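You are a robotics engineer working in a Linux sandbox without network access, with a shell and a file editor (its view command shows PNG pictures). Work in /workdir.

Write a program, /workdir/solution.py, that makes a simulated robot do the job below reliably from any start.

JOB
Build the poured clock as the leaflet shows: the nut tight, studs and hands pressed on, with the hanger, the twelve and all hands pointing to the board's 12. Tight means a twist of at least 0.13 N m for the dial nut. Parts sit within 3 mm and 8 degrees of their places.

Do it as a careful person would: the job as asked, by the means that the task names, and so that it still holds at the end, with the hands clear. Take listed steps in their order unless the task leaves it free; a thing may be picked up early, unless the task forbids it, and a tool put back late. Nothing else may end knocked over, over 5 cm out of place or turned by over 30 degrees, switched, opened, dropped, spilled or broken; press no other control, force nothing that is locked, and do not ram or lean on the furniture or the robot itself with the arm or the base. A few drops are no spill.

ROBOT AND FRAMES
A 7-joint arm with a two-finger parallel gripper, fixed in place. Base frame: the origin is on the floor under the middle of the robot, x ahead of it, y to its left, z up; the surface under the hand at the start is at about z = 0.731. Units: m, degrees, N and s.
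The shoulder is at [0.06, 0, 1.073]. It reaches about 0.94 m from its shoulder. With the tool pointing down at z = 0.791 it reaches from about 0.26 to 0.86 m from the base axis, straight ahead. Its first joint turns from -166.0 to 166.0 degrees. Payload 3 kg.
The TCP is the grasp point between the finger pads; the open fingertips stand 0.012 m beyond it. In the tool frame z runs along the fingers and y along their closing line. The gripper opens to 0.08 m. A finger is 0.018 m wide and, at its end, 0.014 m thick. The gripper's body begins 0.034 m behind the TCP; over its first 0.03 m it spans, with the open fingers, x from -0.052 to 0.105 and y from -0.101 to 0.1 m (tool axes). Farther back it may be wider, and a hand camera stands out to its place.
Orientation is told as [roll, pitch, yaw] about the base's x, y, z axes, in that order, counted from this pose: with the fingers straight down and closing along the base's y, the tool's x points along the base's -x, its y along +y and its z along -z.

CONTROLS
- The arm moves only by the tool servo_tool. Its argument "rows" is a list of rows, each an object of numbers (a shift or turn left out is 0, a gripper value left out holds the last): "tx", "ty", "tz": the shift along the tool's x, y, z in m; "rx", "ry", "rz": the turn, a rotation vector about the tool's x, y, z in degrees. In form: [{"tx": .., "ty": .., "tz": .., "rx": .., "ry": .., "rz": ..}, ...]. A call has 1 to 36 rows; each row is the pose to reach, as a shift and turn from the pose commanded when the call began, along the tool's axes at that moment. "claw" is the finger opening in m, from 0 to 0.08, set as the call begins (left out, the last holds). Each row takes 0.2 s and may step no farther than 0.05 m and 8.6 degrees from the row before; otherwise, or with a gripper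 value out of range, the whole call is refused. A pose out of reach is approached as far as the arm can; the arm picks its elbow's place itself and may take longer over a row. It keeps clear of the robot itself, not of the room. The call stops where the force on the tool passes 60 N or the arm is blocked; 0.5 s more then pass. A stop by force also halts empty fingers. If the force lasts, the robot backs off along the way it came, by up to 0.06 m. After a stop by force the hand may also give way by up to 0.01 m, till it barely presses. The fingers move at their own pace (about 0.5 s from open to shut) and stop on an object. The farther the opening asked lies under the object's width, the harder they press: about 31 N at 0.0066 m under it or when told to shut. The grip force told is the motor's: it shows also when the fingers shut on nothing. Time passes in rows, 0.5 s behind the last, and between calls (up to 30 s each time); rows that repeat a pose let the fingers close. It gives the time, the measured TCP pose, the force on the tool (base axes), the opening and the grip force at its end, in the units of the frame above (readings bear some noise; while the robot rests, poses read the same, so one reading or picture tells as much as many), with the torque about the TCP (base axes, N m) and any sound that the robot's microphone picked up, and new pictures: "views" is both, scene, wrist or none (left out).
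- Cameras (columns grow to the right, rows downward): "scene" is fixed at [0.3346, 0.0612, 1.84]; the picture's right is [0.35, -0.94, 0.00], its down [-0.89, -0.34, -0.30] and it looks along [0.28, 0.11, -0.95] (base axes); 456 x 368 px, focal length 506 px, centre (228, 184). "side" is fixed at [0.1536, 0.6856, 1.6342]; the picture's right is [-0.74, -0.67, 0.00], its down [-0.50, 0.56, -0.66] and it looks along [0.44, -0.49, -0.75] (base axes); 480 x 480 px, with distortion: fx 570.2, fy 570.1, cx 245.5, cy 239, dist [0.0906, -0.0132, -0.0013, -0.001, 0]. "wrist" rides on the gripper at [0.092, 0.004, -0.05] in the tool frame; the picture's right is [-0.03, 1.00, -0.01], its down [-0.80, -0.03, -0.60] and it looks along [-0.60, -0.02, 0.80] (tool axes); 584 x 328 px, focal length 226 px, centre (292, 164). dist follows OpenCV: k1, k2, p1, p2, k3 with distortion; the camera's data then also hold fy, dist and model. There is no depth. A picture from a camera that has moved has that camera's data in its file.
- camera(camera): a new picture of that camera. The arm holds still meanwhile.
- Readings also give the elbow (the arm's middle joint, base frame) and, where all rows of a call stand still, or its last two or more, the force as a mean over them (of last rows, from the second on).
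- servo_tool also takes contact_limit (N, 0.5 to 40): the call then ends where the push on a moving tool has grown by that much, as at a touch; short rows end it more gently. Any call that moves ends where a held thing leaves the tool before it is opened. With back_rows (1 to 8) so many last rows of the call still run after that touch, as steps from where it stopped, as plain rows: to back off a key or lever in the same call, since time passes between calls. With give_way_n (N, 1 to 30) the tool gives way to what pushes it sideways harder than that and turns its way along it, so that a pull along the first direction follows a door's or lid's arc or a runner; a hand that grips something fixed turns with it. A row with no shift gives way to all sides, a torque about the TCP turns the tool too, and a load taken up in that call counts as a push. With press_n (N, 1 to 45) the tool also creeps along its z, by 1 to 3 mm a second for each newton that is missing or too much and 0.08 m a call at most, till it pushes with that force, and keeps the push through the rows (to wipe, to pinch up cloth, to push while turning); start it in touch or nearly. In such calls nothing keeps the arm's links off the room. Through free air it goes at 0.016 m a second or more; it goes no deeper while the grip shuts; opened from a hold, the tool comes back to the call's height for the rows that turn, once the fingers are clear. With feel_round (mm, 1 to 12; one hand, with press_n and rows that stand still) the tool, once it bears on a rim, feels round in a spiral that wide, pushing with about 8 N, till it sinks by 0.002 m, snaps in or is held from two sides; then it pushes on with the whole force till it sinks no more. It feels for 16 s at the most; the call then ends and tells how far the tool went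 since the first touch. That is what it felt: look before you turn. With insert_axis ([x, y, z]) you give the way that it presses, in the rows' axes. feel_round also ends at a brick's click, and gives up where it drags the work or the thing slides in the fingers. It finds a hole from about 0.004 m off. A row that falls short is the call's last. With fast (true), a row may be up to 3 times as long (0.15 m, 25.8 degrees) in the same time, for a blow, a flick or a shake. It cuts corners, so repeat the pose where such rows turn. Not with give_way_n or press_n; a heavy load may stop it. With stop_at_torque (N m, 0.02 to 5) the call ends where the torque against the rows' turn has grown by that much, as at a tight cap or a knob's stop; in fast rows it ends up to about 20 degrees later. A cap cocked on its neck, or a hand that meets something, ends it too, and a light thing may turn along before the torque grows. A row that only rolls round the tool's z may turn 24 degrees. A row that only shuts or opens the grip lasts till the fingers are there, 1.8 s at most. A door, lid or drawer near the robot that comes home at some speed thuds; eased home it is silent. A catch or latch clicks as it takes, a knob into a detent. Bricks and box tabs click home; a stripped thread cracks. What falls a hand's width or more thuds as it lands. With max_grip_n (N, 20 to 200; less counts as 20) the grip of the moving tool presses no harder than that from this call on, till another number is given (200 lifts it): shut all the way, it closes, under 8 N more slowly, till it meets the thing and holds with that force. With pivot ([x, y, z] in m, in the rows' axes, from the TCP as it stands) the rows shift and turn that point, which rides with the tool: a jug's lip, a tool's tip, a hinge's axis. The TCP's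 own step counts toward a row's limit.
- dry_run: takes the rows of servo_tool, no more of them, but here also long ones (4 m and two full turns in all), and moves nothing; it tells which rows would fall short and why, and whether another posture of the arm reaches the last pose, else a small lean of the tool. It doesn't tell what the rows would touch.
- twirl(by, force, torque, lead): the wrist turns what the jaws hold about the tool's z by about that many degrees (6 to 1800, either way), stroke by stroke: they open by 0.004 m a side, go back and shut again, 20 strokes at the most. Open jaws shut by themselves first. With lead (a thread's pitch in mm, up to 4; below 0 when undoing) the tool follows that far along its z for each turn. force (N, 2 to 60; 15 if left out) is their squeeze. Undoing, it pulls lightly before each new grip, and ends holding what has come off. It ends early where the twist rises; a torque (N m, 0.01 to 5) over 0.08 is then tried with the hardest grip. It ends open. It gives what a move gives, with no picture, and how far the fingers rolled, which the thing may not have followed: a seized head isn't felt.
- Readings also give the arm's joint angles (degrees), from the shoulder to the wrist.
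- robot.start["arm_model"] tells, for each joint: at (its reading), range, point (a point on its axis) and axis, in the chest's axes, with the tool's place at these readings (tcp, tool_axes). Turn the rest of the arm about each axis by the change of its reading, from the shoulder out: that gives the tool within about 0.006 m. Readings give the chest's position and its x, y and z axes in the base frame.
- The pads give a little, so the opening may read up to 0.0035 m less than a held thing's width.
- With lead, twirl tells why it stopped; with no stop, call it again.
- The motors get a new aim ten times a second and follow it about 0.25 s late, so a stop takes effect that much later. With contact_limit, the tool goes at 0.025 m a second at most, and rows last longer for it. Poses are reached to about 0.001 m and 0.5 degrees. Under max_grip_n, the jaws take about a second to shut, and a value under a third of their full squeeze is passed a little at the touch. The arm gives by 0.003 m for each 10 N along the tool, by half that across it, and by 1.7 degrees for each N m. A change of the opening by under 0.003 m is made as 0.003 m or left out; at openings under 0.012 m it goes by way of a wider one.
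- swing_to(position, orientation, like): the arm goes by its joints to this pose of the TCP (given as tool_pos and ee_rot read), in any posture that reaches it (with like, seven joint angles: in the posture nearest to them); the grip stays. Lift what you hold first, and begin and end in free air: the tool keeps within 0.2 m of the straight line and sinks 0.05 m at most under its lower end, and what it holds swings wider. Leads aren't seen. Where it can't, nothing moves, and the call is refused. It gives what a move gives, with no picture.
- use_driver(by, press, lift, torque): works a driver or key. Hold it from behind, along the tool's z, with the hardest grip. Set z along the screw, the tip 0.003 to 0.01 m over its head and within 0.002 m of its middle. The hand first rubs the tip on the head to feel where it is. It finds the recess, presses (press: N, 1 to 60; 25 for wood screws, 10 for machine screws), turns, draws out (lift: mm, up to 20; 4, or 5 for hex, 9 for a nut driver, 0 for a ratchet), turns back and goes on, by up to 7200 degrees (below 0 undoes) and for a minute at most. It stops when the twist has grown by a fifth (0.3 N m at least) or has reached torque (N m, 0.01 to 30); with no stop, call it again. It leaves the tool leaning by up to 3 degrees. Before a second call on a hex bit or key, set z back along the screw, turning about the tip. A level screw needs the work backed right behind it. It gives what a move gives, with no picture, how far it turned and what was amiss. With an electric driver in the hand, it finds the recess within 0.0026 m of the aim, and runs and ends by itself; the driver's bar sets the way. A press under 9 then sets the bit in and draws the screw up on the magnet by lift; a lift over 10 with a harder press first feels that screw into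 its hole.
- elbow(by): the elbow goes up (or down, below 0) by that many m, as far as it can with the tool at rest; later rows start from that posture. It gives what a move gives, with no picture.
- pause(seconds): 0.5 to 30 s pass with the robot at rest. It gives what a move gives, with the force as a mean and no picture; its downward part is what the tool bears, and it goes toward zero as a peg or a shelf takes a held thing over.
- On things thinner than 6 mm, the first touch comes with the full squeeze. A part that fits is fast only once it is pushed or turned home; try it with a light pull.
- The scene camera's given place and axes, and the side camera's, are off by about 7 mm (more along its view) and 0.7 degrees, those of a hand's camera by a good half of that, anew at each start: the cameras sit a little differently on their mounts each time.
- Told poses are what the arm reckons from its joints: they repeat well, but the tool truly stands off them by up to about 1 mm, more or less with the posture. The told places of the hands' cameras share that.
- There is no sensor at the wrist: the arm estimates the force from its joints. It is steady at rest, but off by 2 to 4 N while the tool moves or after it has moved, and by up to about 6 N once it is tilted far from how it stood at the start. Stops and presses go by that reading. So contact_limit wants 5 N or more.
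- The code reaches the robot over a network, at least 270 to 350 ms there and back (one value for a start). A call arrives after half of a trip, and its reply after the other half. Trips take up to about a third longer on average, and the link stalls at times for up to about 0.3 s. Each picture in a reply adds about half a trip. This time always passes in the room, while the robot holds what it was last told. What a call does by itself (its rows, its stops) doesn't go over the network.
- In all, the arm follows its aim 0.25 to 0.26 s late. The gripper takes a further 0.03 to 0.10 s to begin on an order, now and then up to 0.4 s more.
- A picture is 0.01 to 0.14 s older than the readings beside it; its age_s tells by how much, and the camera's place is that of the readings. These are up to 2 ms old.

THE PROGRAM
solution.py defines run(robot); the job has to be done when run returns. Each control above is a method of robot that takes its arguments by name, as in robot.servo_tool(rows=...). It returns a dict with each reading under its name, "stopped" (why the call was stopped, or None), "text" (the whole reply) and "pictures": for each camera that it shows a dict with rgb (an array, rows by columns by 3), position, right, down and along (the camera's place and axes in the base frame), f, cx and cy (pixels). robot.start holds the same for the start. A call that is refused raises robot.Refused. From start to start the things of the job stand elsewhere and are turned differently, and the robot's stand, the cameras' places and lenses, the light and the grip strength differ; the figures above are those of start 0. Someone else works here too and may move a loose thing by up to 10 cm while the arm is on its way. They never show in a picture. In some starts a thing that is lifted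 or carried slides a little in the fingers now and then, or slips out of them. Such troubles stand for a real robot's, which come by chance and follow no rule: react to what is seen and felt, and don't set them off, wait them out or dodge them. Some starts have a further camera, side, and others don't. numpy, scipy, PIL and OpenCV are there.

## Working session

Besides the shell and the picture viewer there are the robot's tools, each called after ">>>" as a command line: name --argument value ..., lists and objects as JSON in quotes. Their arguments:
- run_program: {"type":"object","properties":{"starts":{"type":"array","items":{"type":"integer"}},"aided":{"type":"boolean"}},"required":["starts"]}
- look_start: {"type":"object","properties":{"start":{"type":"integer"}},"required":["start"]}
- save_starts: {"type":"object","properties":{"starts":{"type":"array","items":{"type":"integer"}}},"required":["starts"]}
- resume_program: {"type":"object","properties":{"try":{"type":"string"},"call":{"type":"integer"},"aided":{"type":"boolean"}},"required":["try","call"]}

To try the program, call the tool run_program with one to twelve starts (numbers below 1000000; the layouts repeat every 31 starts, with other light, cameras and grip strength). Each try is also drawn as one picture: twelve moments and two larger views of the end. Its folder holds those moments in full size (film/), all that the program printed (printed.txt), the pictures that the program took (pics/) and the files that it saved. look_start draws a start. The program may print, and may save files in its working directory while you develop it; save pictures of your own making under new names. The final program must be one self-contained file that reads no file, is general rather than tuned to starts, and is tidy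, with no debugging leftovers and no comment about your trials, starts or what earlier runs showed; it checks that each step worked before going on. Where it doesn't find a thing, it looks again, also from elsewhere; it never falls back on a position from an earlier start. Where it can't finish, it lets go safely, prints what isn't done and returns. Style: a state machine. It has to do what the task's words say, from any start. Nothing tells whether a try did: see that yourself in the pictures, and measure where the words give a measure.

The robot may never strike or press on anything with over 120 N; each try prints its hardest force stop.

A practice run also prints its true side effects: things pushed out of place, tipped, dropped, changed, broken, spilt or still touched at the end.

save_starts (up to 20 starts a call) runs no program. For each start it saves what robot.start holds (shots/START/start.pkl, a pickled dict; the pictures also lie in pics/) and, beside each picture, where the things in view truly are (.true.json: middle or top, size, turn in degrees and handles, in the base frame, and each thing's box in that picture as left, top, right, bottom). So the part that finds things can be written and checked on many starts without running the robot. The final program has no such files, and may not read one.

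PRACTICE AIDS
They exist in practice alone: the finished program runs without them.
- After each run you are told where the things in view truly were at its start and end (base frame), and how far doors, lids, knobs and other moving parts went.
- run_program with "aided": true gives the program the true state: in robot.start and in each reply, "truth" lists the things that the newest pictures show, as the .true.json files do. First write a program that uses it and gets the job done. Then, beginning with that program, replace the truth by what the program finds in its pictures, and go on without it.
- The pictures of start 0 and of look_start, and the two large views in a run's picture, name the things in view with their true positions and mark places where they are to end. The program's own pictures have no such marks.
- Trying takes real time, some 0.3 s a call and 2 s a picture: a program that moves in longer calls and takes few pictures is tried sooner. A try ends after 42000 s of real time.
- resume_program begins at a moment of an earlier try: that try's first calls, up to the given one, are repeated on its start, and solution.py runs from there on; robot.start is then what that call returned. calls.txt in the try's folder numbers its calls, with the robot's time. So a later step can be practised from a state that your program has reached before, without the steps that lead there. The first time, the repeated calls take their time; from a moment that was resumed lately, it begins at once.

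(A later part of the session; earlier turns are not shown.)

View /workdir/v/a.png

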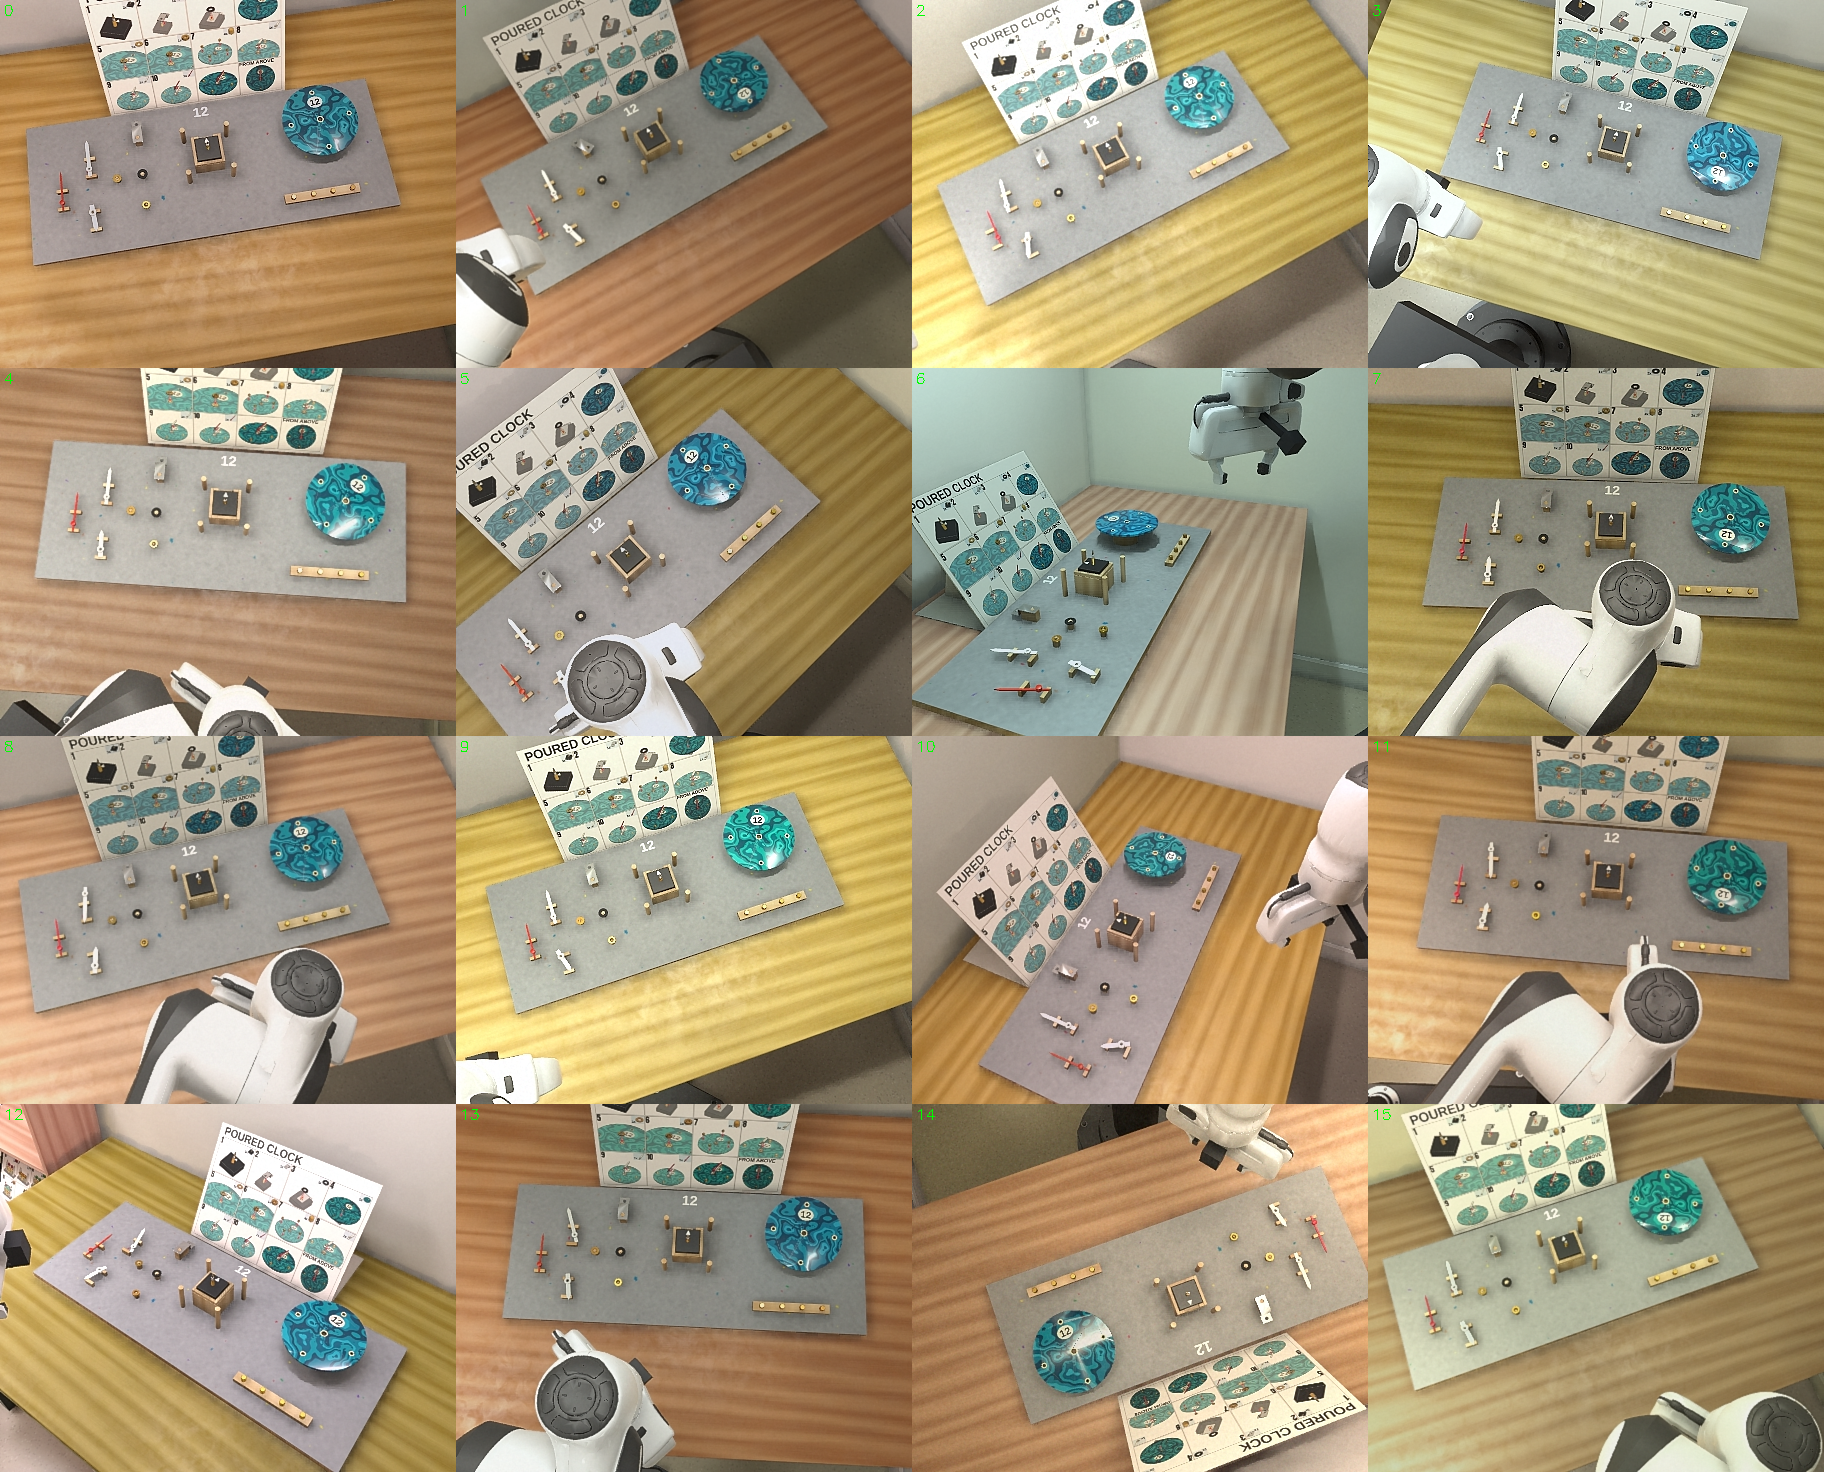

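View /workdir/v/b.png

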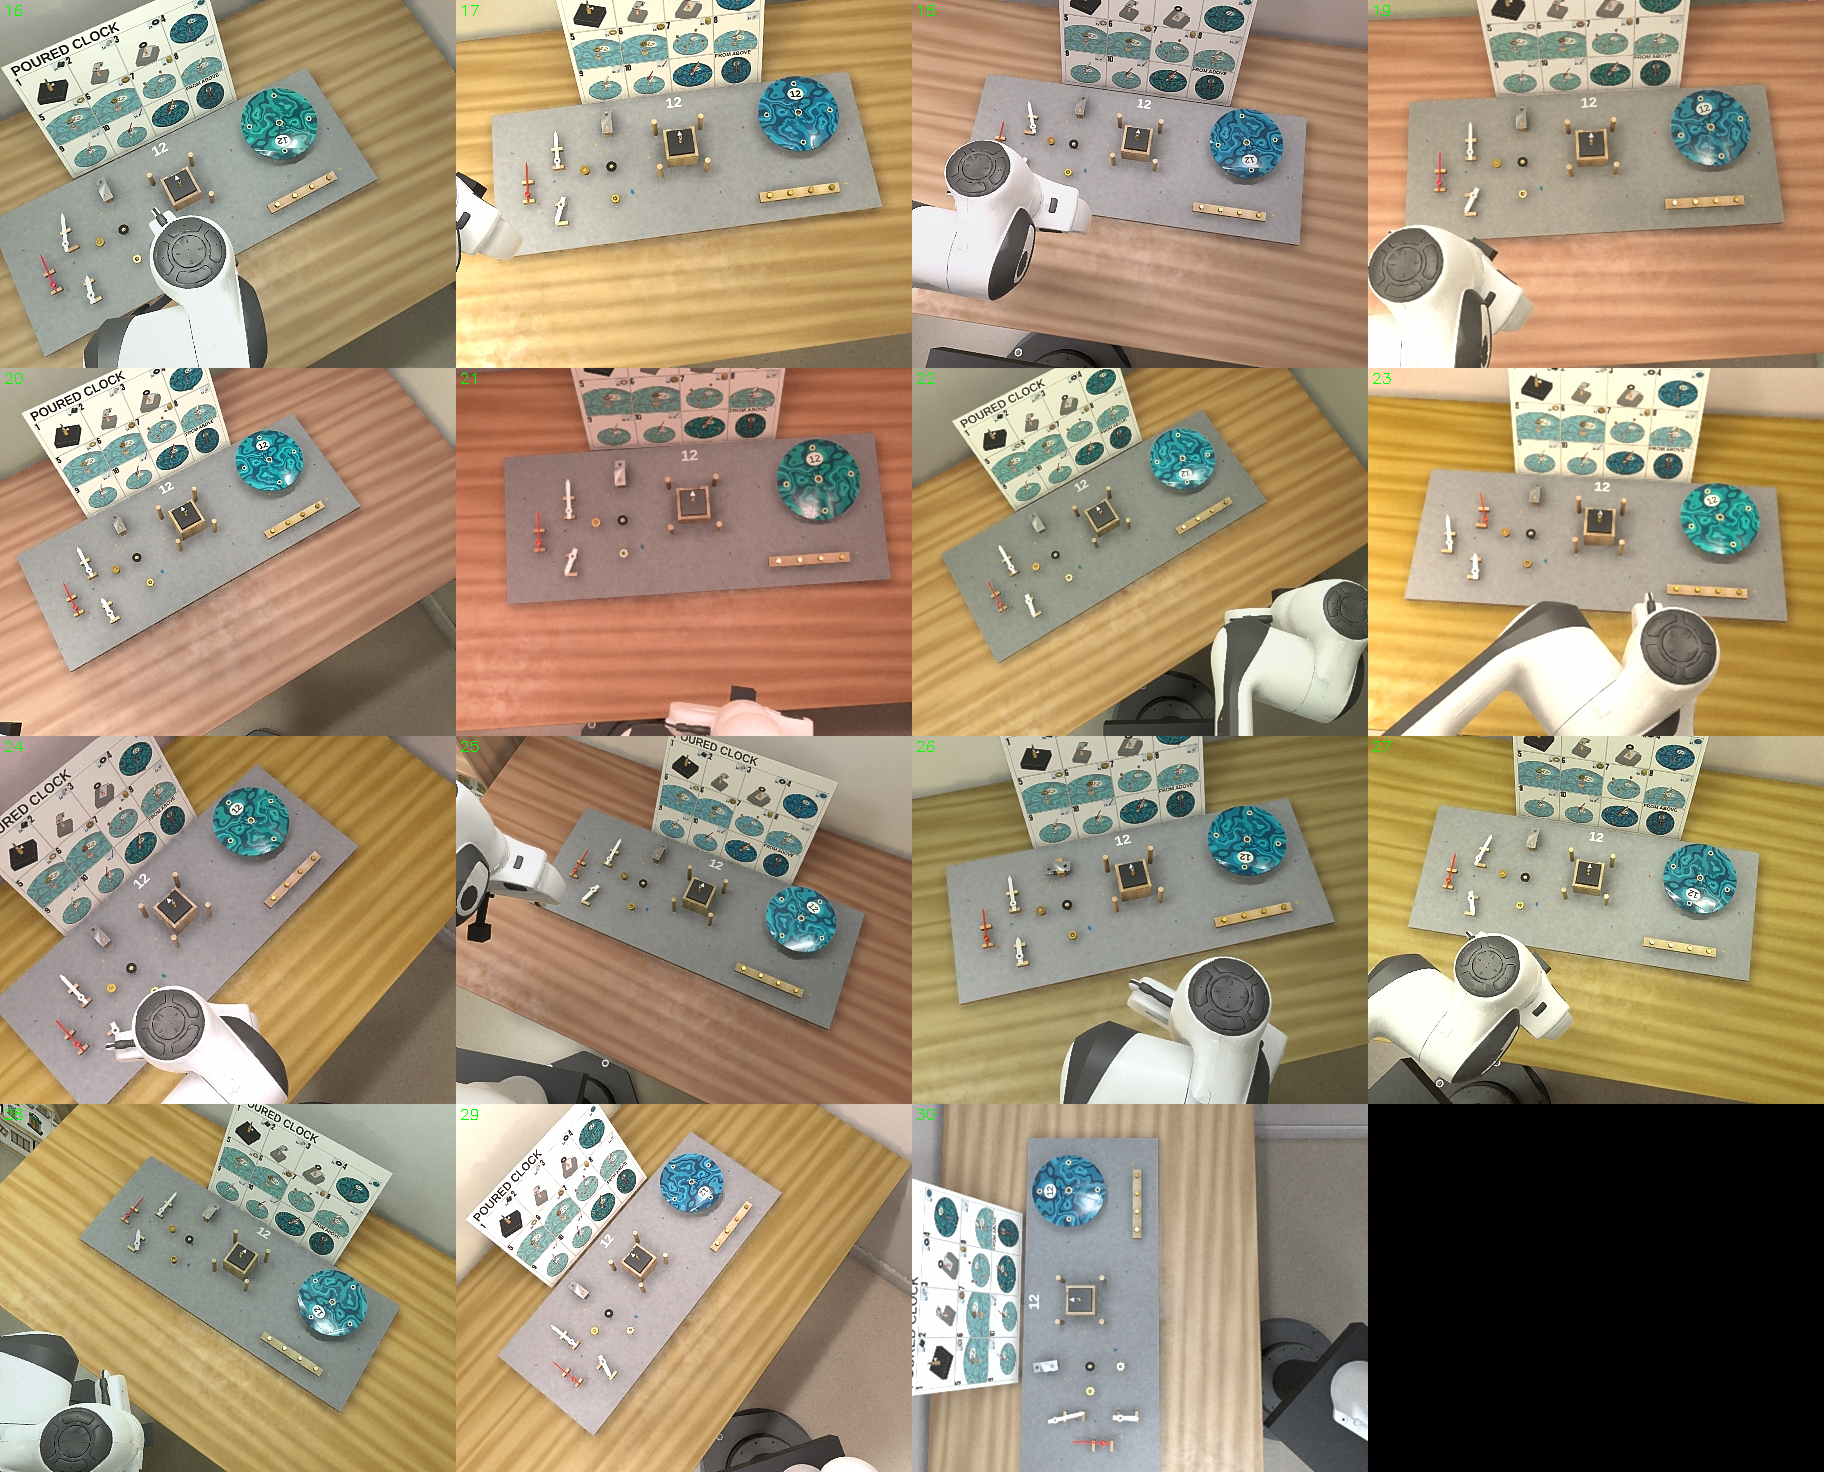

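View /workdir/v/c.png

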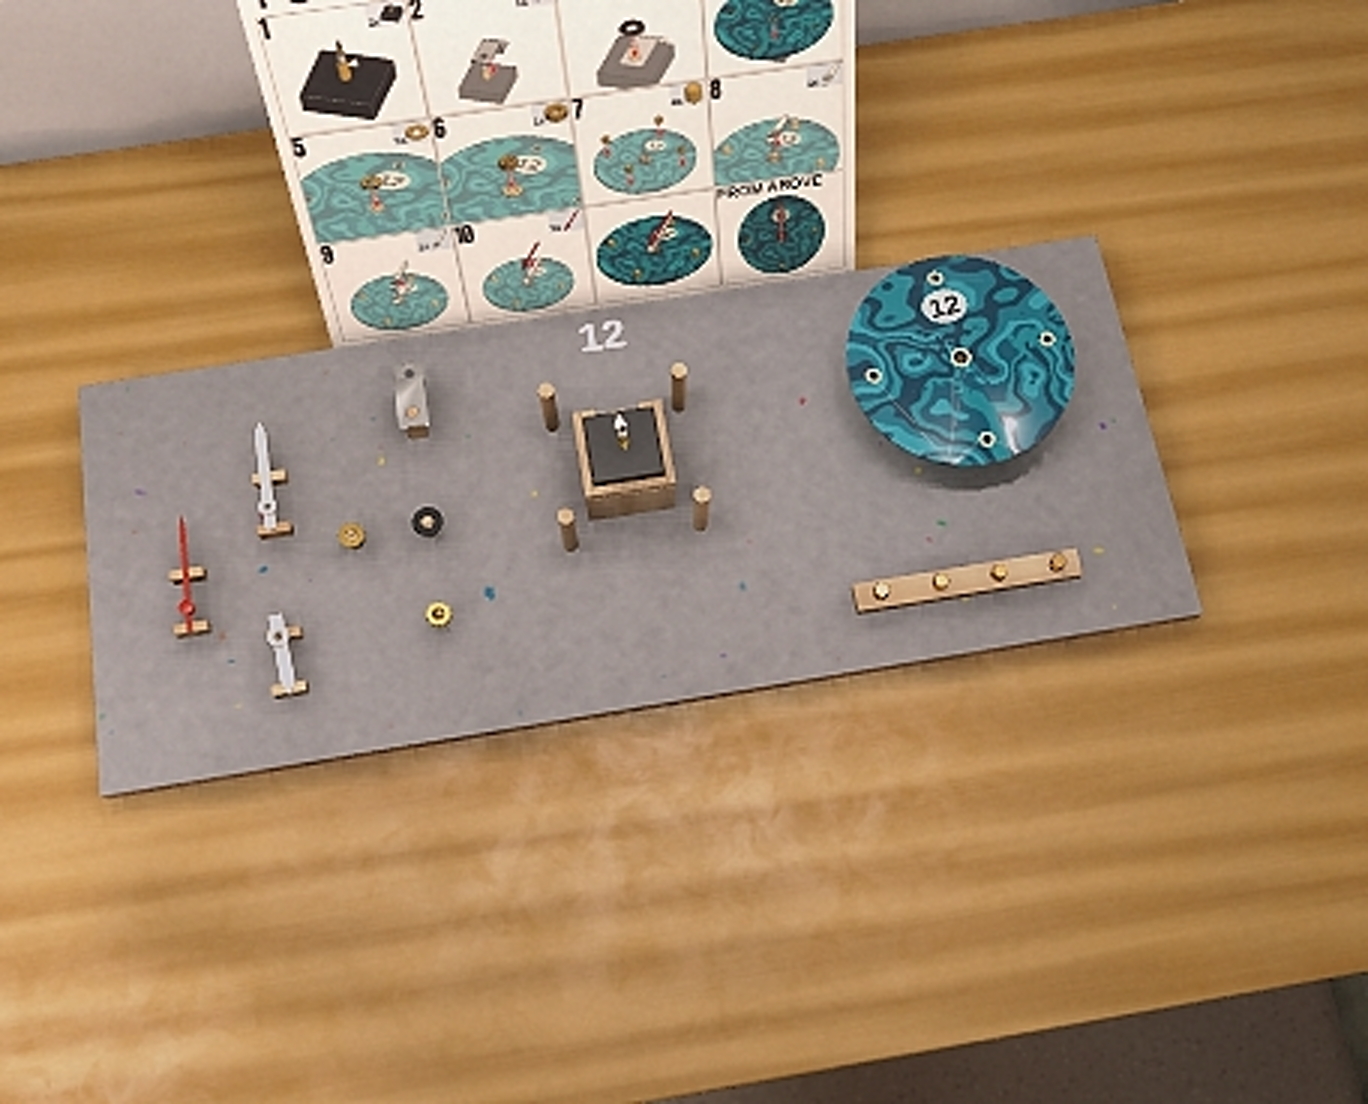

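View /workdir/v/d.png

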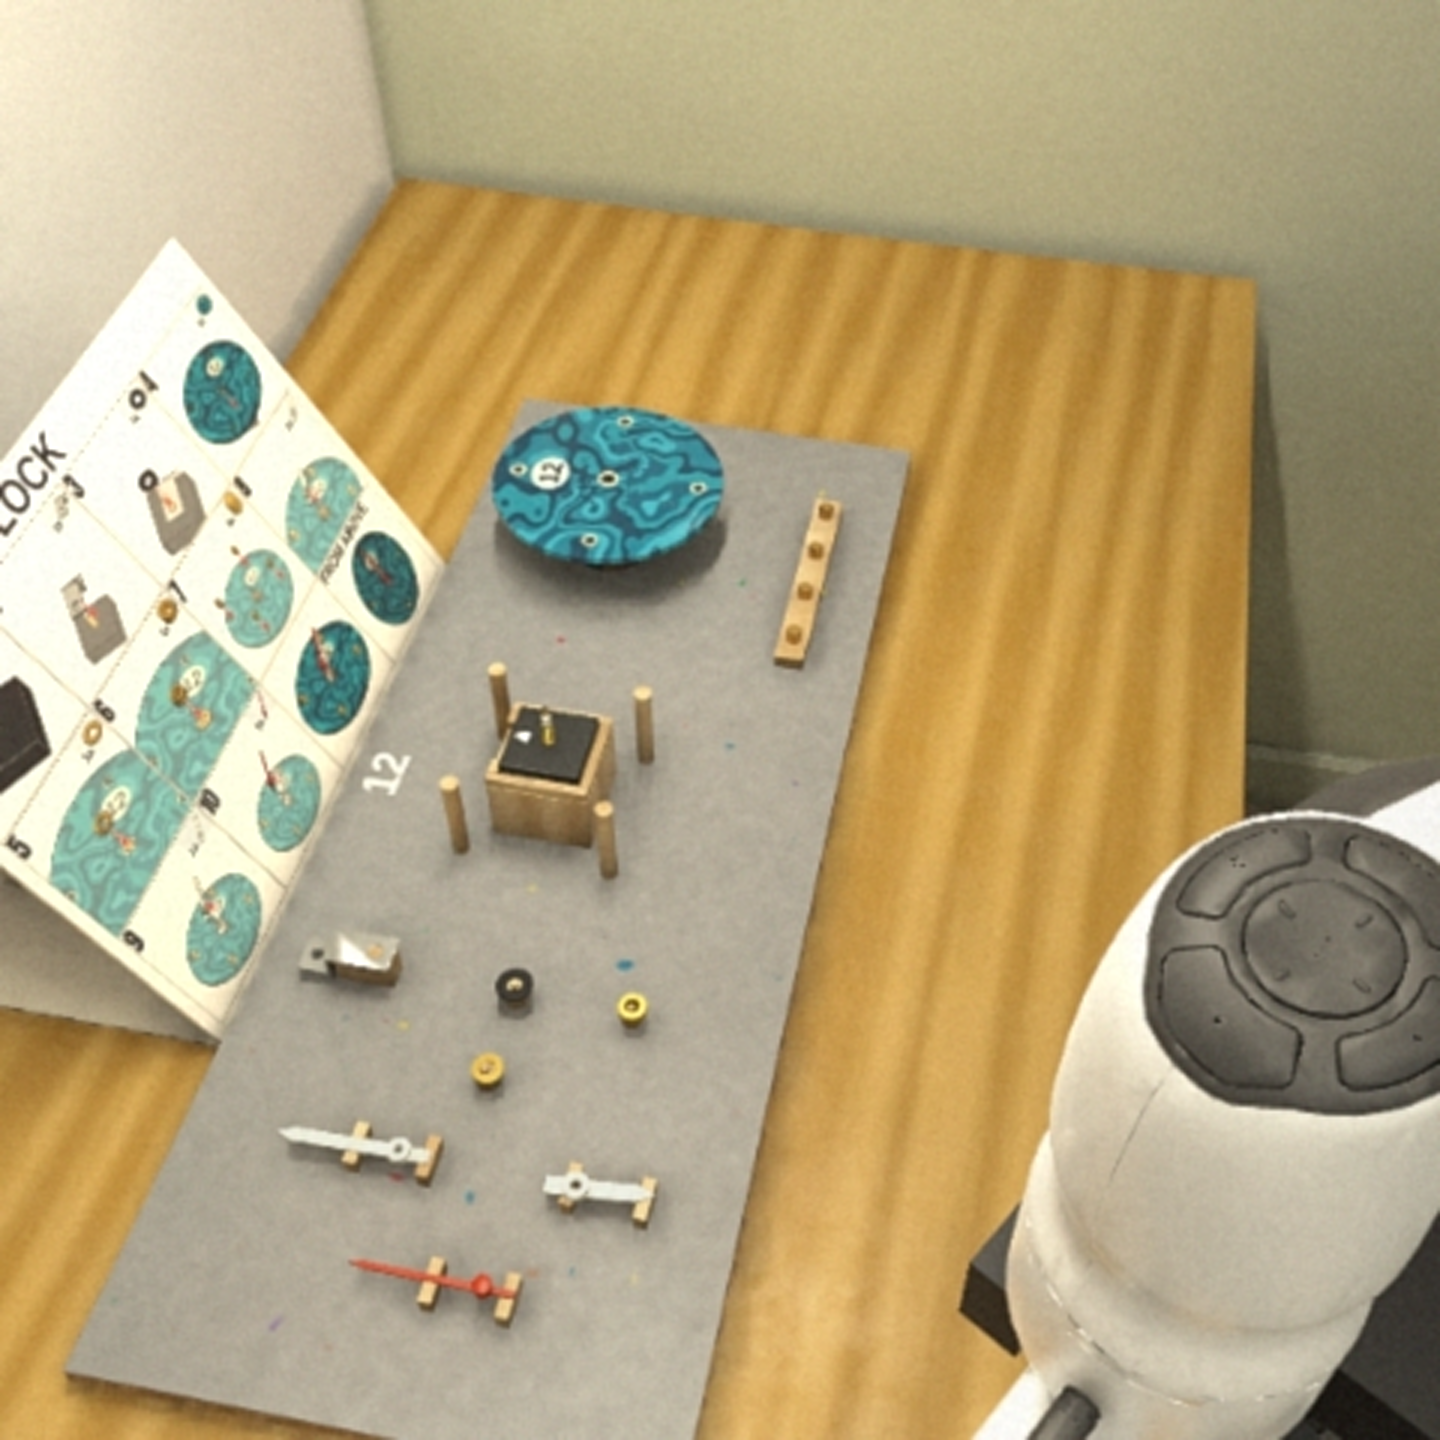

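```bash
cd /workdir; cat > dev/truth.py <<'E'
import json,numpy as np,pickle,os
def things(i):
    out=[]
    for c in ['scene','side','wrist']:
        p=f'/workdir/shots/{i}/pics/000_{c}.true.json'
        if not os.path.exists(p): continue
        for t in json.load(open(p))['things']:
            if not any(t['name']==u['name'] and t.get('centre')==u.get('centre') for u in out): out.append(t)
    return out
def start(i): return pickle.load(open(f'/workdir/shots/{i}/start.pkl','rb'))
E
python3 -c "
import sys;sys.path.insert(0,'dev')
from truth import *
names=set()
for i in range(31):
    T=things(i); s=start(i)
    names|={t['name'] for t in T}
    d={t['name']:t for t in T}
    print(i,s['tool_pos'],s['ee_rot'],list(s['pictures']),'n',len(T),'face',d['poured clock face']['centre'],'rub',d.get('rubber washer',{}).get('centre'),d.get('rubber washer',{}).get('yaw'), 'chest',s['chest position'], 'wf',s['pictures']['wrist']['f'],s['pictures']['wrist'].get('dist'),s['pictures']['scene'].get('dist'))
print(names)
"
```

```text
0 [0.1966, 0.4513, 1.0532] [0.0, 0.0, 0.0] ['scene', 'wrist', 'side'] n 12 face [0.87, 0.022, 0.801] rub [0.623, 0.353, 0.763] -60.0 chest [0.0001, -0.0, 1.073] wf 226.2 None None
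1 [0.451, 0.1834, 1.1026] [0.0, 0.0, 0.0] ['scene', 'wrist', 'side'] n 12 face [0.697, -0.453, 0.796] rub [0.655, -0.045, 0.757] -91.0 chest [0.0, 0.0001, 1.073] wf 201.5 None None
2 [0.4441, 0.1586, 1.1405] [0.0, 0.0, 0.0] ['scene', 'wrist', 'side'] n 12 face [0.665, -0.653, 0.811] rub [0.657, -0.222, 0.771] -96.0 chest [-0.0002, 0.0, 1.0733] wf 192.1 None None
3 [0.403, 0.1221, 1.0376] [0.0, 0.0, 0.0] ['scene', 'wrist', 'side'] n 12 face [0.815, -0.333, 0.795] rub [0.685, 0.065, 0.756] -79.0 chest [-0.0001, -0.0001, 1.073] wf 189.3 None None
4 [0.4567, -0.1569, 1.0957] [0.0, 0.0, -0.1] ['scene', 'wrist', 'side'] n 12 face [0.934, -0.127, 0.802] rub [0.679, 0.211, 0.762] -59.0 chest [-0.0, -0.0001, 1.0732] wf 198.2 None None
5 [0.4697, 0.0352, 1.1188] [0.0, 0.0, 0.0] ['scene', 'wrist', 'side'] n 13 face [0.817, -0.32, 0.799] rub [0.68, 0.089, 0.758] -79.0 chest [-0.0002, -0.0, 1.073] wf 195.2 None None
6 [0.4485, 0.2162, 1.0754] [-0.1, 0.0, -0.1] ['scene', 'wrist', 'side'] n 13 face [0.929, 0.178, 0.799] rub [0.63, 0.473, 0.759] -51.0 chest [0.0001, 0.0001, 1.0732] wf 224.2 None None
7 [0.3817, -0.1389, 1.0492] [0.0, 0.1, 0.2] ['scene', 'wrist', 'side'] n 14 face [0.752, -0.316, 0.802] rub [0.65, 0.079, 0.764] -82.0 chest [0.0001, -0.0001, 1.073] wf 197.3 None None
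8 [0.4764, 0.0118, 1.0512] [0.0, -0.1, 0.0] ['scene', 'wrist', 'side'] n 13 face [0.924, 0.104, 0.801] rub [0.618, 0.384, 0.763] -49.0 chest [0.0001, -0.0001, 1.073] wf 232.5 None None
9 [0.3519, 0.159, 1.0832] [0.0, 0.0, 0.0] ['scene', 'wrist', 'side'] n 12 face [0.762, -0.429, 0.81] rub [0.686, -0.02, 0.771] -86.0 chest [0.0001, -0.0, 1.0729] wf 232.9 None None
10 [0.3987, 0.2061, 1.0558] [0.1, 0.0, -0.1] ['scene', 'wrist', 'side'] n 12 face [0.905, 0.203, 0.794] rub [0.612, 0.486, 0.755] -51.0 chest [-0.0001, 0.0, 1.073] wf 189.4 None None
11 [0.346, 0.3401, 1.0996] [0.0, 0.0, 0.0] ['scene', 'wrist', 'side'] n 12 face [0.568, 0.683, 0.798] rub [0.144, 0.664, 0.758] -3.0 chest [-0.0002, 0.0001, 1.073] wf 223.5 None None
12 [0.1835, 0.356, 1.1128] [0.0, 0.0, 0.0] ['scene', 'wrist', 'side'] n 12 face [0.718, 0.385, 0.801] rub [0.389, 0.655, 0.761] -46.0 chest [-0.0001, 0.0001, 1.0731] wf 224.1 None None
13 [0.3895, 0.2887, 1.0936] [0.0, 0.1, -0.1] ['scene', 'wrist', 'side'] n 13 face [0.874, 0.307, 0.794] rub [0.558, 0.551, 0.756] -45.0 chest [-0.0002, -0.0, 1.0729] wf 232.2 None None
14 [0.3724, 0.4187, 1.0735] [0.1, 0.1, 0.0] ['scene', 'wrist', 'side'] n 14 face [0.806, 0.362, 0.803] rub [0.43, 0.586, 0.762] -37.0 chest [0.0, -0.0001, 1.073] wf 217.5 None None
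15 [0.4398, -0.007, 1.0871] [0.0, -0.1, -0.1] ['scene', 'wrist', 'side'] n 12 face [0.906, 0.292, 0.8] rub [0.554, 0.5, 0.761] -37.0 chest [-0.0, -0.0002, 1.0729] wf 198.5 None None
16 [0.2431, 0.4473, 1.0848] [0.0, 0.0, -0.1] ['scene', 'wrist', 'side'] n 14 face [0.585, 0.66, 0.804] rub [0.177, 0.67, 0.766] -8.0 chest [0.0, 0.0, 1.0729] wf 210.4 None None
17 [0.4299, 0.3203, 1.0766] [0.0, 0.0, 0.0] ['scene', 'wrist', 'side'] n 12 face [0.961, -0.037, 0.8] rub [0.673, 0.27, 0.76] -54.0 chest [0.0001, 0.0001, 1.0729] wf 208.0 None None
18 [0.4251, -0.0077, 1.0257] [-0.1, 0.1, 0.1] ['scene', 'wrist', 'side'] n 14 face [0.712, -0.387, 0.79] rub [0.659, 0.007, 0.752] -89.0 chest [0.0, -0.0001, 1.0729] wf 233.9 None None
19 [0.4014, 0.2723, 1.0703] [0.0, 0.0, 0.1] ['scene', 'wrist', 'side'] n 13 face [0.906, 0.091, 0.808] rub [0.637, 0.396, 0.77] -55.0 chest [-0.0, 0.0, 1.0729] wf 210.3 None None
20 [0.2402, 0.4768, 1.0471] [0.0, 0.0, -0.1] ['scene', 'wrist', 'side'] n 11 face [0.908, 0.073, 0.804] rub [0.653, 0.386, 0.766] -57.0 chest [0.0, 0.0002, 1.0729] wf 199.3 None None
21 [0.3502, -0.1766, 1.0529] [0.0, 0.0, 0.0] ['scene', 'wrist', 'side'] n 12 face [0.81, -0.322, 0.806] rub [0.678, 0.083, 0.766] -79.0 chest [-0.0, 0.0, 1.073] wf 217.2 None None
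22 [0.3955, -0.1241, 1.0871] [0.1, -0.1, -0.1] ['scene', 'wrist', 'side'] n 12 face [0.854, -0.003, 0.8] rub [0.598, 0.344, 0.759] -60.0 chest [-0.0, 0.0002, 1.0731] wf 203.9 None None
23 [0.408, 0.2628, 1.0702] [0.0, 0.0, 0.0] ['scene', 'wrist', 'side'] n 12 face [0.628, 0.65, 0.797] rub [0.212, 0.649, 0.758] -6.0 chest [0.0001, 0.0001, 1.0731] wf 228.3 None None
24 [0.4084, 0.2995, 1.0319] [0.0, 0.0, -0.1] ['scene', 'wrist', 'side'] n 11 face [0.901, 0.136, 0.799] rub [0.601, 0.434, 0.759] -51.0 chest [0.0, 0.0001, 1.073] wf 226.6 None None
25 [0.4258, -0.0156, 1.1163] [0.0, 0.0, -0.1] ['scene', 'wrist', 'side'] n 12 face [0.612, -0.578, 0.805] rub [0.653, -0.165, 0.766] -103.0 chest [-0.0, 0.0, 1.0727] wf 195.1 None None
26 [0.3978, 0.1014, 1.1075] [0.0, 0.0, 0.1] ['scene', 'wrist', 'side'] n 12 face [0.881, 0.203, 0.808] rub [0.558, 0.479, 0.768] -47.0 chest [-0.0001, -0.0001, 1.0728] wf 199.3 None None
27 [0.4776, 0.0858, 1.0384] [0.0, 0.0, 0.0] ['scene', 'wrist', 'side'] n 14 face [0.928, 0.02, 0.791] rub [0.648, 0.324, 0.752] -54.0 chest [-0.0001, 0.0, 1.073] wf 227.3 None None
28 [0.418, -0.1002, 1.0873] [0.0, 0.0, 0.0] ['scene', 'wrist', 'side'] n 12 face [0.911, 0.125, 0.807] rub [0.597, 0.393, 0.768] -47.0 chest [0.0001, 0.0001, 1.073] wf 222.1 None None
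29 [0.19, 0.4677, 1.1317] [0.0, 0.0, 0.0] ['scene', 'wrist', 'side'] n 11 face [0.909, 0.022, 0.796] rub [0.63, 0.337, 0.756] -54.0 chest [0.0001, 0.0, 1.0731] wf 199.3 None None
30 [0.2834, 0.4436, 1.0641] [0.0, 0.0, 0.0] ['scene', 'wrist', 'side'] n 12 face [0.896, 0.127, 0.798] rub [0.575, 0.398, 0.759] -47.0 chest [0.0, -0.0002, 1.073] wf 234.4 None None
{'clock movement', 'minute hand', 'hour hand', 'brass washer', 'dial nut', 'second hand', 'clock hanger', 'hour stud', 'rubber washer', 'clock work board', 'poured clock face'}
```

```bash
cd /workdir; python3 -c "
import sys;sys.path.insert(0,'dev')
from truth import *
for i in range(31):
    for t in things(i):
        if t['name'] in('clock movement','clock work board'): print(i,t)
rows={}
for i in range(31):
    T=things(i)
    st=np.array([t['centre'] for t in T if t['name']=='hour stud'])
    d={t['name']:t for t in T}
    if len(st)<4: print(i,'studs',len(st))
    r=np.array(d['rubber washer']['centre'])
    st=st[np.argsort(np.linalg.norm(st-r,axis=1))]
    u=st[-1]-st[0];u[2]=0;u/=np.linalg.norm(u);v=np.array([-u[1],u[0],0])
    yaw=np.degrees(np.arctan2(u[1],u[0]))
    o=st.mean(0)
    for t in T:
        c=np.array(t.get('centre',t.get('top')))-o
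        rows.setdefault(t['name'],[]).append((i,round(c@u*1000),round(c@v*1000),round(c[2]*1000),round((t['yaw']-yaw+180)%360-180),t.get('tilt'),[round(x*1000) for x in t['size']]))
for k,v in rows.items():
    if k=='hour stud': v=v[:12]
    print(k); print('; '.join(f'{a[0]}:{a[1]},{a[2]},{a[3]} y{a[4]} t{a[5]}' for a in v)); print(set(tuple(a[6]) for a in v))
"
```

```text
5 {'name': 'clock movement', 'centre': [0.731, -0.064, 0.818], 'size': [0.056, 0.056, 0.053], 'yaw': -79.0, 'tilt': 0, 'foot_top_z': [0.791, 0.844], 'box': [154, 171, 190, 206]}
6 {'name': 'clock movement', 'centre': [0.744, 0.366, 0.817], 'size': [0.054, 0.054, 0.052], 'yaw': -51.0, 'tilt': 0, 'foot_top_z': [0.791, 0.843], 'box': [166, 182, 197, 207]}
7 {'name': 'clock movement', 'centre': [0.689, -0.066, 0.819], 'size': [0.052, 0.052, 0.05], 'yaw': -82.0, 'tilt': 0, 'foot_top_z': [0.794, 0.844], 'box': [230, 145, 255, 169]}
7 {'name': 'clock work board', 'centre': [0.671, -0.068, 0.773], 'size': [0.801, 0.317, 0.08], 'yaw': -82.0, 'tilt': 0, 'foot_top_z': [0.733, 0.813], 'box': [54, 109, 431, 252]}
8 {'name': 'clock movement', 'centre': [0.732, 0.283, 0.819], 'size': [0.053, 0.053, 0.051], 'yaw': -49.0, 'tilt': 0, 'foot_top_z': [0.794, 0.845], 'box': [186, 134, 214, 161]}
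13 {'name': 'clock movement', 'centre': [0.676, 0.46, 0.811], 'size': [0.052, 0.052, 0.05], 'yaw': -45.0, 'tilt': 0, 'foot_top_z': [0.787, 0.836], 'box': [219, 125, 244, 150]}
14 {'name': 'clock movement', 'centre': [0.569, 0.505, 0.822], 'size': [0.056, 0.056, 0.053], 'yaw': -37.0, 'tilt': 0, 'foot_top_z': [0.795, 0.848], 'box': [259, 175, 291, 207]}
14 {'name': 'clock work board', 'centre': [0.557, 0.489, 0.772], 'size': [0.856, 0.339, 0.086], 'yaw': -37.0, 'tilt': 0, 'foot_top_z': [0.729, 0.815], 'box': [74, 61, 456, 321]}
16 {'name': 'clock movement', 'centre': [0.328, 0.669, 0.822], 'size': [0.052, 0.052, 0.05], 'yaw': -8.0, 'tilt': 0, 'foot_top_z': [0.797, 0.847], 'box': [164, 169, 197, 202]}
16 {'name': 'clock work board', 'centre': [0.325, 0.65, 0.775], 'size': [0.805, 0.318, 0.08], 'yaw': -8.0, 'tilt': 0, 'foot_top_z': [0.735, 0.816], 'box': [0, 68, 378, 357]}
18 {'name': 'clock movement', 'centre': [0.679, -0.14, 0.807], 'size': [0.052, 0.052, 0.05], 'yaw': -89.0, 'tilt': 0, 'foot_top_z': [0.782, 0.832], 'box': [212, 127, 238, 152]}
18 {'name': 'clock work board', 'centre': [0.661, -0.141, 0.761], 'size': [0.795, 0.314, 0.079], 'yaw': -89.0, 'tilt': 0, 'foot_top_z': [0.721, 0.801], 'box': [57, 74, 395, 246]}
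19 {'name': 'clock movement', 'centre': [0.739, 0.284, 0.826], 'size': [0.053, 0.053, 0.05], 'yaw': -55.0, 'tilt': 0, 'foot_top_z': [0.8, 0.851], 'box': [211, 131, 237, 157]}
24 {'name': 'clock movement', 'centre': [0.714, 0.326, 0.817], 'size': [0.054, 0.054, 0.052], 'yaw': -51.0, 'tilt': 0, 'foot_top_z': [0.791, 0.843], 'box': [157, 154, 192, 188]}
24 {'name': 'clock work board', 'centre': [0.699, 0.313, 0.769], 'size': [0.835, 0.33, 0.083], 'yaw': -51.0, 'tilt': 0, 'foot_top_z': [0.727, 0.811], 'box': [0, 28, 358, 368]}
27 {'name': 'clock movement', 'centre': [0.752, 0.211, 0.809], 'size': [0.053, 0.053, 0.051], 'yaw': -54.0, 'tilt': 0, 'foot_top_z': [0.783, 0.834], 'box': [208, 125, 234, 151]}
27 {'name': 'clock work board', 'centre': [0.737, 0.2, 0.762], 'size': [0.817, 0.323, 0.082], 'yaw': -54.0, 'tilt': 0, 'foot_top_z': [0.721, 0.802], 'box': [40, 68, 391, 246]}
20 studs 3
24 studs 1<string>:15: RuntimeWarning: invalid value encountered in divide
Traceback (most recent call last):
  File "<string>", line 20, in <module>
    rows.setdefault(t['name'],[]).append((i,round(c@u*1000),round(c@v*1000),round(c[2]*1000),round((t['yaw']-yaw+180)%360-180),t.get('tilt'),[round(x*1000) for x in t['size']]))
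                                            ~~~~~^^^^^^^^^^
ValueError: cannot convert float NaN to integer
```

```bash
cd /workdir; cat > dev/tab.py <<'E'
import sys;sys.path.insert(0,'dev')
from truth import *
# reference from start 14
def fr(yaw): 
    a=np.radians(yaw);return np.array([[np.cos(a),np.sin(a),0],[-np.sin(a),np.cos(a),0],[0,0,1]])
for i in (7,14,16,18,24,27):
    T=things(i);d={t['name']:t for t in T};b=d['clock work board']
    s=b['size'][0]/0.86
    o=np.array(d['clock movement']['centre']);o[2]=b['foot_top_z'][0]
    print(i,'scale',round(s,4))
    if i in (14,18):
      for t in T:
        print('  ',t['name'],np.round(fr(b['yaw'])@(np.array(t['centre'])-o)/s*1000,1),np.round(np.array(t['size'])/s*1000,1),np.round((np.array(t['foot_top_z'])-o[2])/s*1000,1),t['yaw']-b['yaw'])
rows={}
for i in range(31):
    T=things(i)
    st=np.array([t['centre'] for t in T if t['name']=='hour stud'])
    d={t['name']:t for t in T}
    if len(st)<4: continue
    r=np.array(d['rubber washer']['centre'])
    w=st.mean(0)-r
    ang=np.degrees(np.arctan2(w[1],w[0]))+np.degrees(np.arctan2(80,400))
    s=np.linalg.norm(w[:2])/np.hypot(.08,.4)
    rows.setdefault('scale',[]).append(f'{i}:{s:.3f}')
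    for t in T:
        if t['name'] in('hour stud','clock work board','clock movement'):continue
        c=fr(ang)@(np.array(t['centre'])-r)/s*1000
        rows.setdefault(t['name'],[]).append(f"{i}:{c[0]:.0f},{c[1]:.0f},{c[2]:.0f} y{(t['yaw']-ang+180)%360-180:.0f}"+(f" t{t['tilt']}" if t['tilt'] else ''))
for k,v in rows.items(): print(k,'; '.join(v))
E
python3 dev/tab.py
```

```text
7 scale 0.9314
14 scale 0.9953
   clock hanger [-159.5   89.9   35.2] [24.1 62.3 17.1] [27.1 44.2] 0.0
   rubber washer [-160.5  -19.1   33.2] [24.1 24.1  2. ] [32.1 35.2] 0.0
   poured clock face [276.6  28.6  74.3] [179.8 179.8   6. ] [71.3 77.4] 185.0
   brass washer [-220.   -18.6   33.2] [20.1 20.1  2. ] [32.1 34.2] -20.0
   dial nut [-160.1  -93.    31.1] [18.1 18.1  6. ] [28.1 35.2] -8.0
   hour stud [ 179.5 -136.4   31.1] [12.1 12.1 15.1] [23.1 39.2] 71.0
   hour stud [ 226.2 -136.5   31.1] [12.1 12.1 15.1] [23.1 39.2] 167.0
   hour stud [ 272.8 -136.6   31.1] [12.1 12.1 15.1] [23.1 39.2] 217.0
   hour stud [ 320.8 -136.9   31.1] [12.1 12.1 15.1] [23.1 39.2] -73.0
   hour hand [-279.3 -103.5   33.2] [16.1 64.3  6. ] [30.1 36.2] 13.0
   minute hand [-280.    39.4   33.2] [14.1 92.4  6. ] [30.1 36.2] 0.0
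   second hand [-349.8  -28.3   35.2] [11.1 96.4  9. ] [30.1 39.2] 0.0
   clock movement [ 0.   0.  93.4] [56.3 56.3 53.2] [ 66.3 119.6] 0.0
   clock work board [  0.  -20.1  43.2] [860.  340.6  86.4] [ 0.  86.4] 0.0
16 scale 0.936
18 scale 0.9244
   clock hanger [-159.6   89.3   35.7] [23.8 61.7 17.3] [27.  44.4] 0.0
   rubber washer [-159.4  -18.9   33.5] [23.8 23.8  2.2] [32.5 34.6] 0.0
   poured clock face [267.8  31.   74.6] [179.6 179.6   6.5] [71.4 77.9] 194.0
   brass washer [-218.9  -17.8   33.5] [19.5 19.5  1.1] [32.5 33.5] 173.0
   dial nut [-159.6  -95.7   31.4] [18.4 18.4  6.5] [28.1 34.6] 175.0
   hour stud [ 180.5 -135.1   31.4] [11.9 11.9 15.1] [23.8 38.9] -40.0
   hour stud [ 227.  -136.    31.4] [11.9 11.9 15.1] [23.8 38.9] 206.0
   hour stud [ 273.5 -135.7   31.4] [11.9 11.9 15.1] [23.8 38.9] 252.0
   hour stud [ 321.1 -135.4   31.4] [11.9 11.9 15.1] [23.8 38.9] 205.0
   hour hand [-277.7 -104.4   33.5] [16.2 63.8  6.5] [30.3 36.8] 171.0
   minute hand [-281.7   38.5   33.5] [14.1 91.9  6.5] [30.3 36.8] 21.0
   second hand [-350.   -28.5   34.6] [10.8 96.3  8.7] [30.3 38.9] 0.0
   clock movement [ 0.  0. 93.] [56.3 56.3 54.1] [ 66.  120.1] 0.0
   clock work board [  0.7 -19.5  43.3] [860.  339.7  85.5] [ 0.  86.5] 0.0
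24 scale 0.9709
27 scale 0.95
scale 0:0.991; 1:1.004; 2:1.035; 3:1.001; 4:1.020; 5:1.043; 6:1.014; 7:0.972; 8:0.992; 9:1.004; 10:0.987; 11:1.027; 12:1.026; 13:0.968; 14:1.042; 15:0.995; 16:0.977; 17:1.015; 18:0.966; 19:0.982; 21:1.015; 22:1.035; 23:0.998; 25:1.007; 26:1.015; 27:0.993; 28:1.005; 30:1.016
clock hanger 0:-8,104,1 y4; 1:-8,104,2 y35; 2:-7,105,2 y4; 3:-8,105,1 y4; 4:-8,104,2 y4; 5:-8,104,2 y4; 6:-8,105,2 y4; 7:-9,104,2 y4; 8:-9,104,1 y4; 9:-8,105,2 y5; 10:-8,104,2 y4; 11:-8,104,2 y5; 12:-8,104,1 y5; 13:-7,103,2 y4; 14:-8,104,2 y5; 15:-8,104,2 y5; 16:-9,104,2 y4; 17:-8,104,2 y5; 18:-9,103,2 y5; 19:-8,104,1 y4; 21:-8,105,2 y4; 22:-8,104,2 y4; 23:-8,104,1 y4; 25:-9,104,2 y4; 26:-12,93,2 y83; 27:-8,104,2 y5; 28:-9,104,2 y4; 30:-9,104,1 y12
rubber washer 0:0,0,0 y4; 1:0,0,0 y4; 2:0,0,0 y4; 3:0,0,0 y4; 4:0,0,0 y4; 5:0,0,0 y4; 6:0,0,0 y4; 7:0,0,0 y4; 8:0,0,0 y4; 9:0,0,0 y5; 10:0,0,0 y4; 11:0,0,0 y5; 12:0,0,0 y5; 13:0,0,0 y4; 14:0,0,0 y5; 15:0,0,0 y5; 16:0,0,0 y4; 17:0,0,0 y5; 18:0,0,0 y5; 19:0,0,0 y4; 21:0,0,0 y4; 22:0,0,0 y4; 23:0,0,0 y4; 25:0,0,0 y4; 26:0,0,0 y4; 27:0,0,0 y5; 28:0,0,0 y4; 30:0,0,0 y4
poured clock face 0:409,79,38 y8; 1:401,79,39 y-173; 2:409,79,39 y5; 3:410,82,39 y179; 4:408,73,39 y-32; 5:405,84,39 y12; 6:408,73,39 y-6; 7:412,78,39 y171; 8:411,78,38 y3; 9:407,80,39 y-12; 10:405,81,40 y-170; 11:407,74,39 y174; 12:407,81,39 y-4; 13:404,81,39 y-2; 14:413,79,39 y-170; 15:403,79,39 y159; 16:410,77,39 y165; 17:406,84,39 y2; 18:404,80,39 y-161; 19:407,75,39 y17; 21:412,83,39 y10; 22:410,75,40 y162; 23:410,77,39 y26; 25:404,84,39 y-21; 26:411,78,39 y163; 27:408,82,39 y169; 28:403,77,39 y163; 30:406,80,38 y6
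brass washer 0:-57,-6,-1 y0; 1:-57,-4,0 y6; 2:-56,-4,0 y-7; 3:-57,-2,-1 y-24; 4:-57,-3,0 y-178; 5:-58,-5,0 y179; 6:-56,-5,0 y1; 7:-58,-4,0 y-10; 8:-59,-5,-1 y25; 9:-57,-5,0 y-1; 10:-56,-3,0 y1; 11:-57,-4,0 y169; 12:-57,-5,-1 y7; 13:-58,-6,0 y-167; 14:-57,-4,0 y-15; 15:-59,-5,-1 y-157; 16:-58,-4,0 y171; 17:-57,-4,0 y-169; 18:-57,-4,0 y178; 19:-57,-5,-1 y-175; 21:-58,-5,0 y-160; 22:-58,-5,0 y-9; 23:-57,-3,-1 y4; 25:-56,-4,0 y-7; 26:-58,-4,0 y-166; 27:-55,-4,0 y17; 28:-57,-5,0 y-163; 30:-57,-6,-1 y171
dial nut 0:5,-73,-2 y-178; 1:6,-71,-2 y-161; 2:4,-71,-2 y-170; 3:5,-71,-2 y-7; 4:7,-72,-2 y-163; 5:7,-71,-2 y15; 6:5,-72,-2 y-0; 7:6,-70,-2 y175; 8:6,-73,-2 y-166; 9:6,-70,-2 y-164; 10:6,-72,-2 y174; 11:6,-70,-2 y-170; 12:6,-73,-2 y177; 13:6,-72,-2 y-173; 14:6,-70,-2 y-3; 15:5,-69,-2 y3; 16:4,-72,-2 y18; 17:7,-71,-2 y-5; 18:6,-73,-2 y180; 19:4,-72,-2 y177; 21:3,-72,-2 y-176; 22:5,-70,-2 y-179; 23:5,-71,-2 y166; 25:5,-72,-2 y28; 26:6,-72,-2 y7; 27:6,-71,-2 y163; 28:4,-71,-2 y7; 30:5,-72,-2 y169
hour hand 0:-109,-93,-1 y-170; 1:-111,-92,0 y-158; 2:-111,-92,0 y164; 3:-109,-95,-1 y-155; 4:-109,-87,0 y8; 5:-104,-94,0 y171; 6:-107,-92,0 y170; 7:-111,-86,0 y8; 8:-105,-93,-1 y-7; 9:-112,-91,0 y-158; 10:-106,-89,0 y33; 11:-108,-88,0 y-2; 12:-113,-94,-1 y171; 13:-105,-95,0 y-168; 14:-107,-90,0 y18; 15:-108,-93,0 y-164; 16:-111,-92,0 y-6; 17:-111,-90,0 y165; 18:-106,-91,0 y176; 19:-107,-89,-1 y158; 21:-110,-91,0 y160; 22:-112,-92,0 y175; 23:-106,-92,0 y14; 25:-109,-91,0 y165; 26:-110,-89,0 y2; 27:-106,-93,0 y-157; 28:-109,-87,0 y37; 30:-112,-93,-1 y-179
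minute hand 0:-121,48,-1 y5; 1:-118,46,0 y4; 2:-122,46,0 y-5; 3:-118,47,-1 y4; 4:-118,47,0 y4; 5:-118,47,0 y4; 6:-119,47,0 y18; 7:-119,47,0 y4; 8:-117,44,-1 y174; 9:-118,47,0 y5; 10:-118,46,0 y4; 11:-122,42,0 y-168; 12:-118,49,-1 y24; 13:-121,51,0 y23; 14:-118,46,0 y5; 15:-119,48,0 y5; 16:-121,47,0 y-12; 17:-118,47,0 y5; 18:-121,45,0 y26; 19:-119,47,-1 y4; 21:-119,48,0 y4; 22:-118,48,0 y5; 23:-184,-21,0 y18; 25:-119,47,0 y4; 26:-118,47,0 y4; 27:-119,47,0 y-11; 28:-119,47,0 y4; 30:-121,44,-1 y-162
second hand 0:-181,-24,1 y4; 1:-180,-24,1 y4; 2:-170,-18,1 y3; 3:-180,-23,1 y4; 4:-180,-24,2 y4; 5:-180,-23,2 y4; 6:-191,-27,2 y23; 7:-181,-23,1 y4; 8:-182,-24,1 y4; 9:-180,-23,2 y5; 10:-180,-23,1 y4; 11:-182,-23,2 y5; 12:-181,-24,1 y5; 13:-180,-24,1 y4; 14:-180,-24,2 y5; 15:-181,-23,1 y5; 16:-181,-23,1 y4; 17:-181,-23,1 y5; 18:-181,-24,1 y5; 19:-181,-23,1 y4; 21:-181,-22,1 y4; 22:-181,-23,2 y4; 23:-120,47,1 y21; 25:-181,-24,1 y4; 26:-180,-23,1 y4; 27:-180,-24,2 y5; 28:-181,-24,1 y4; 30:-173,-16,1 y2
```

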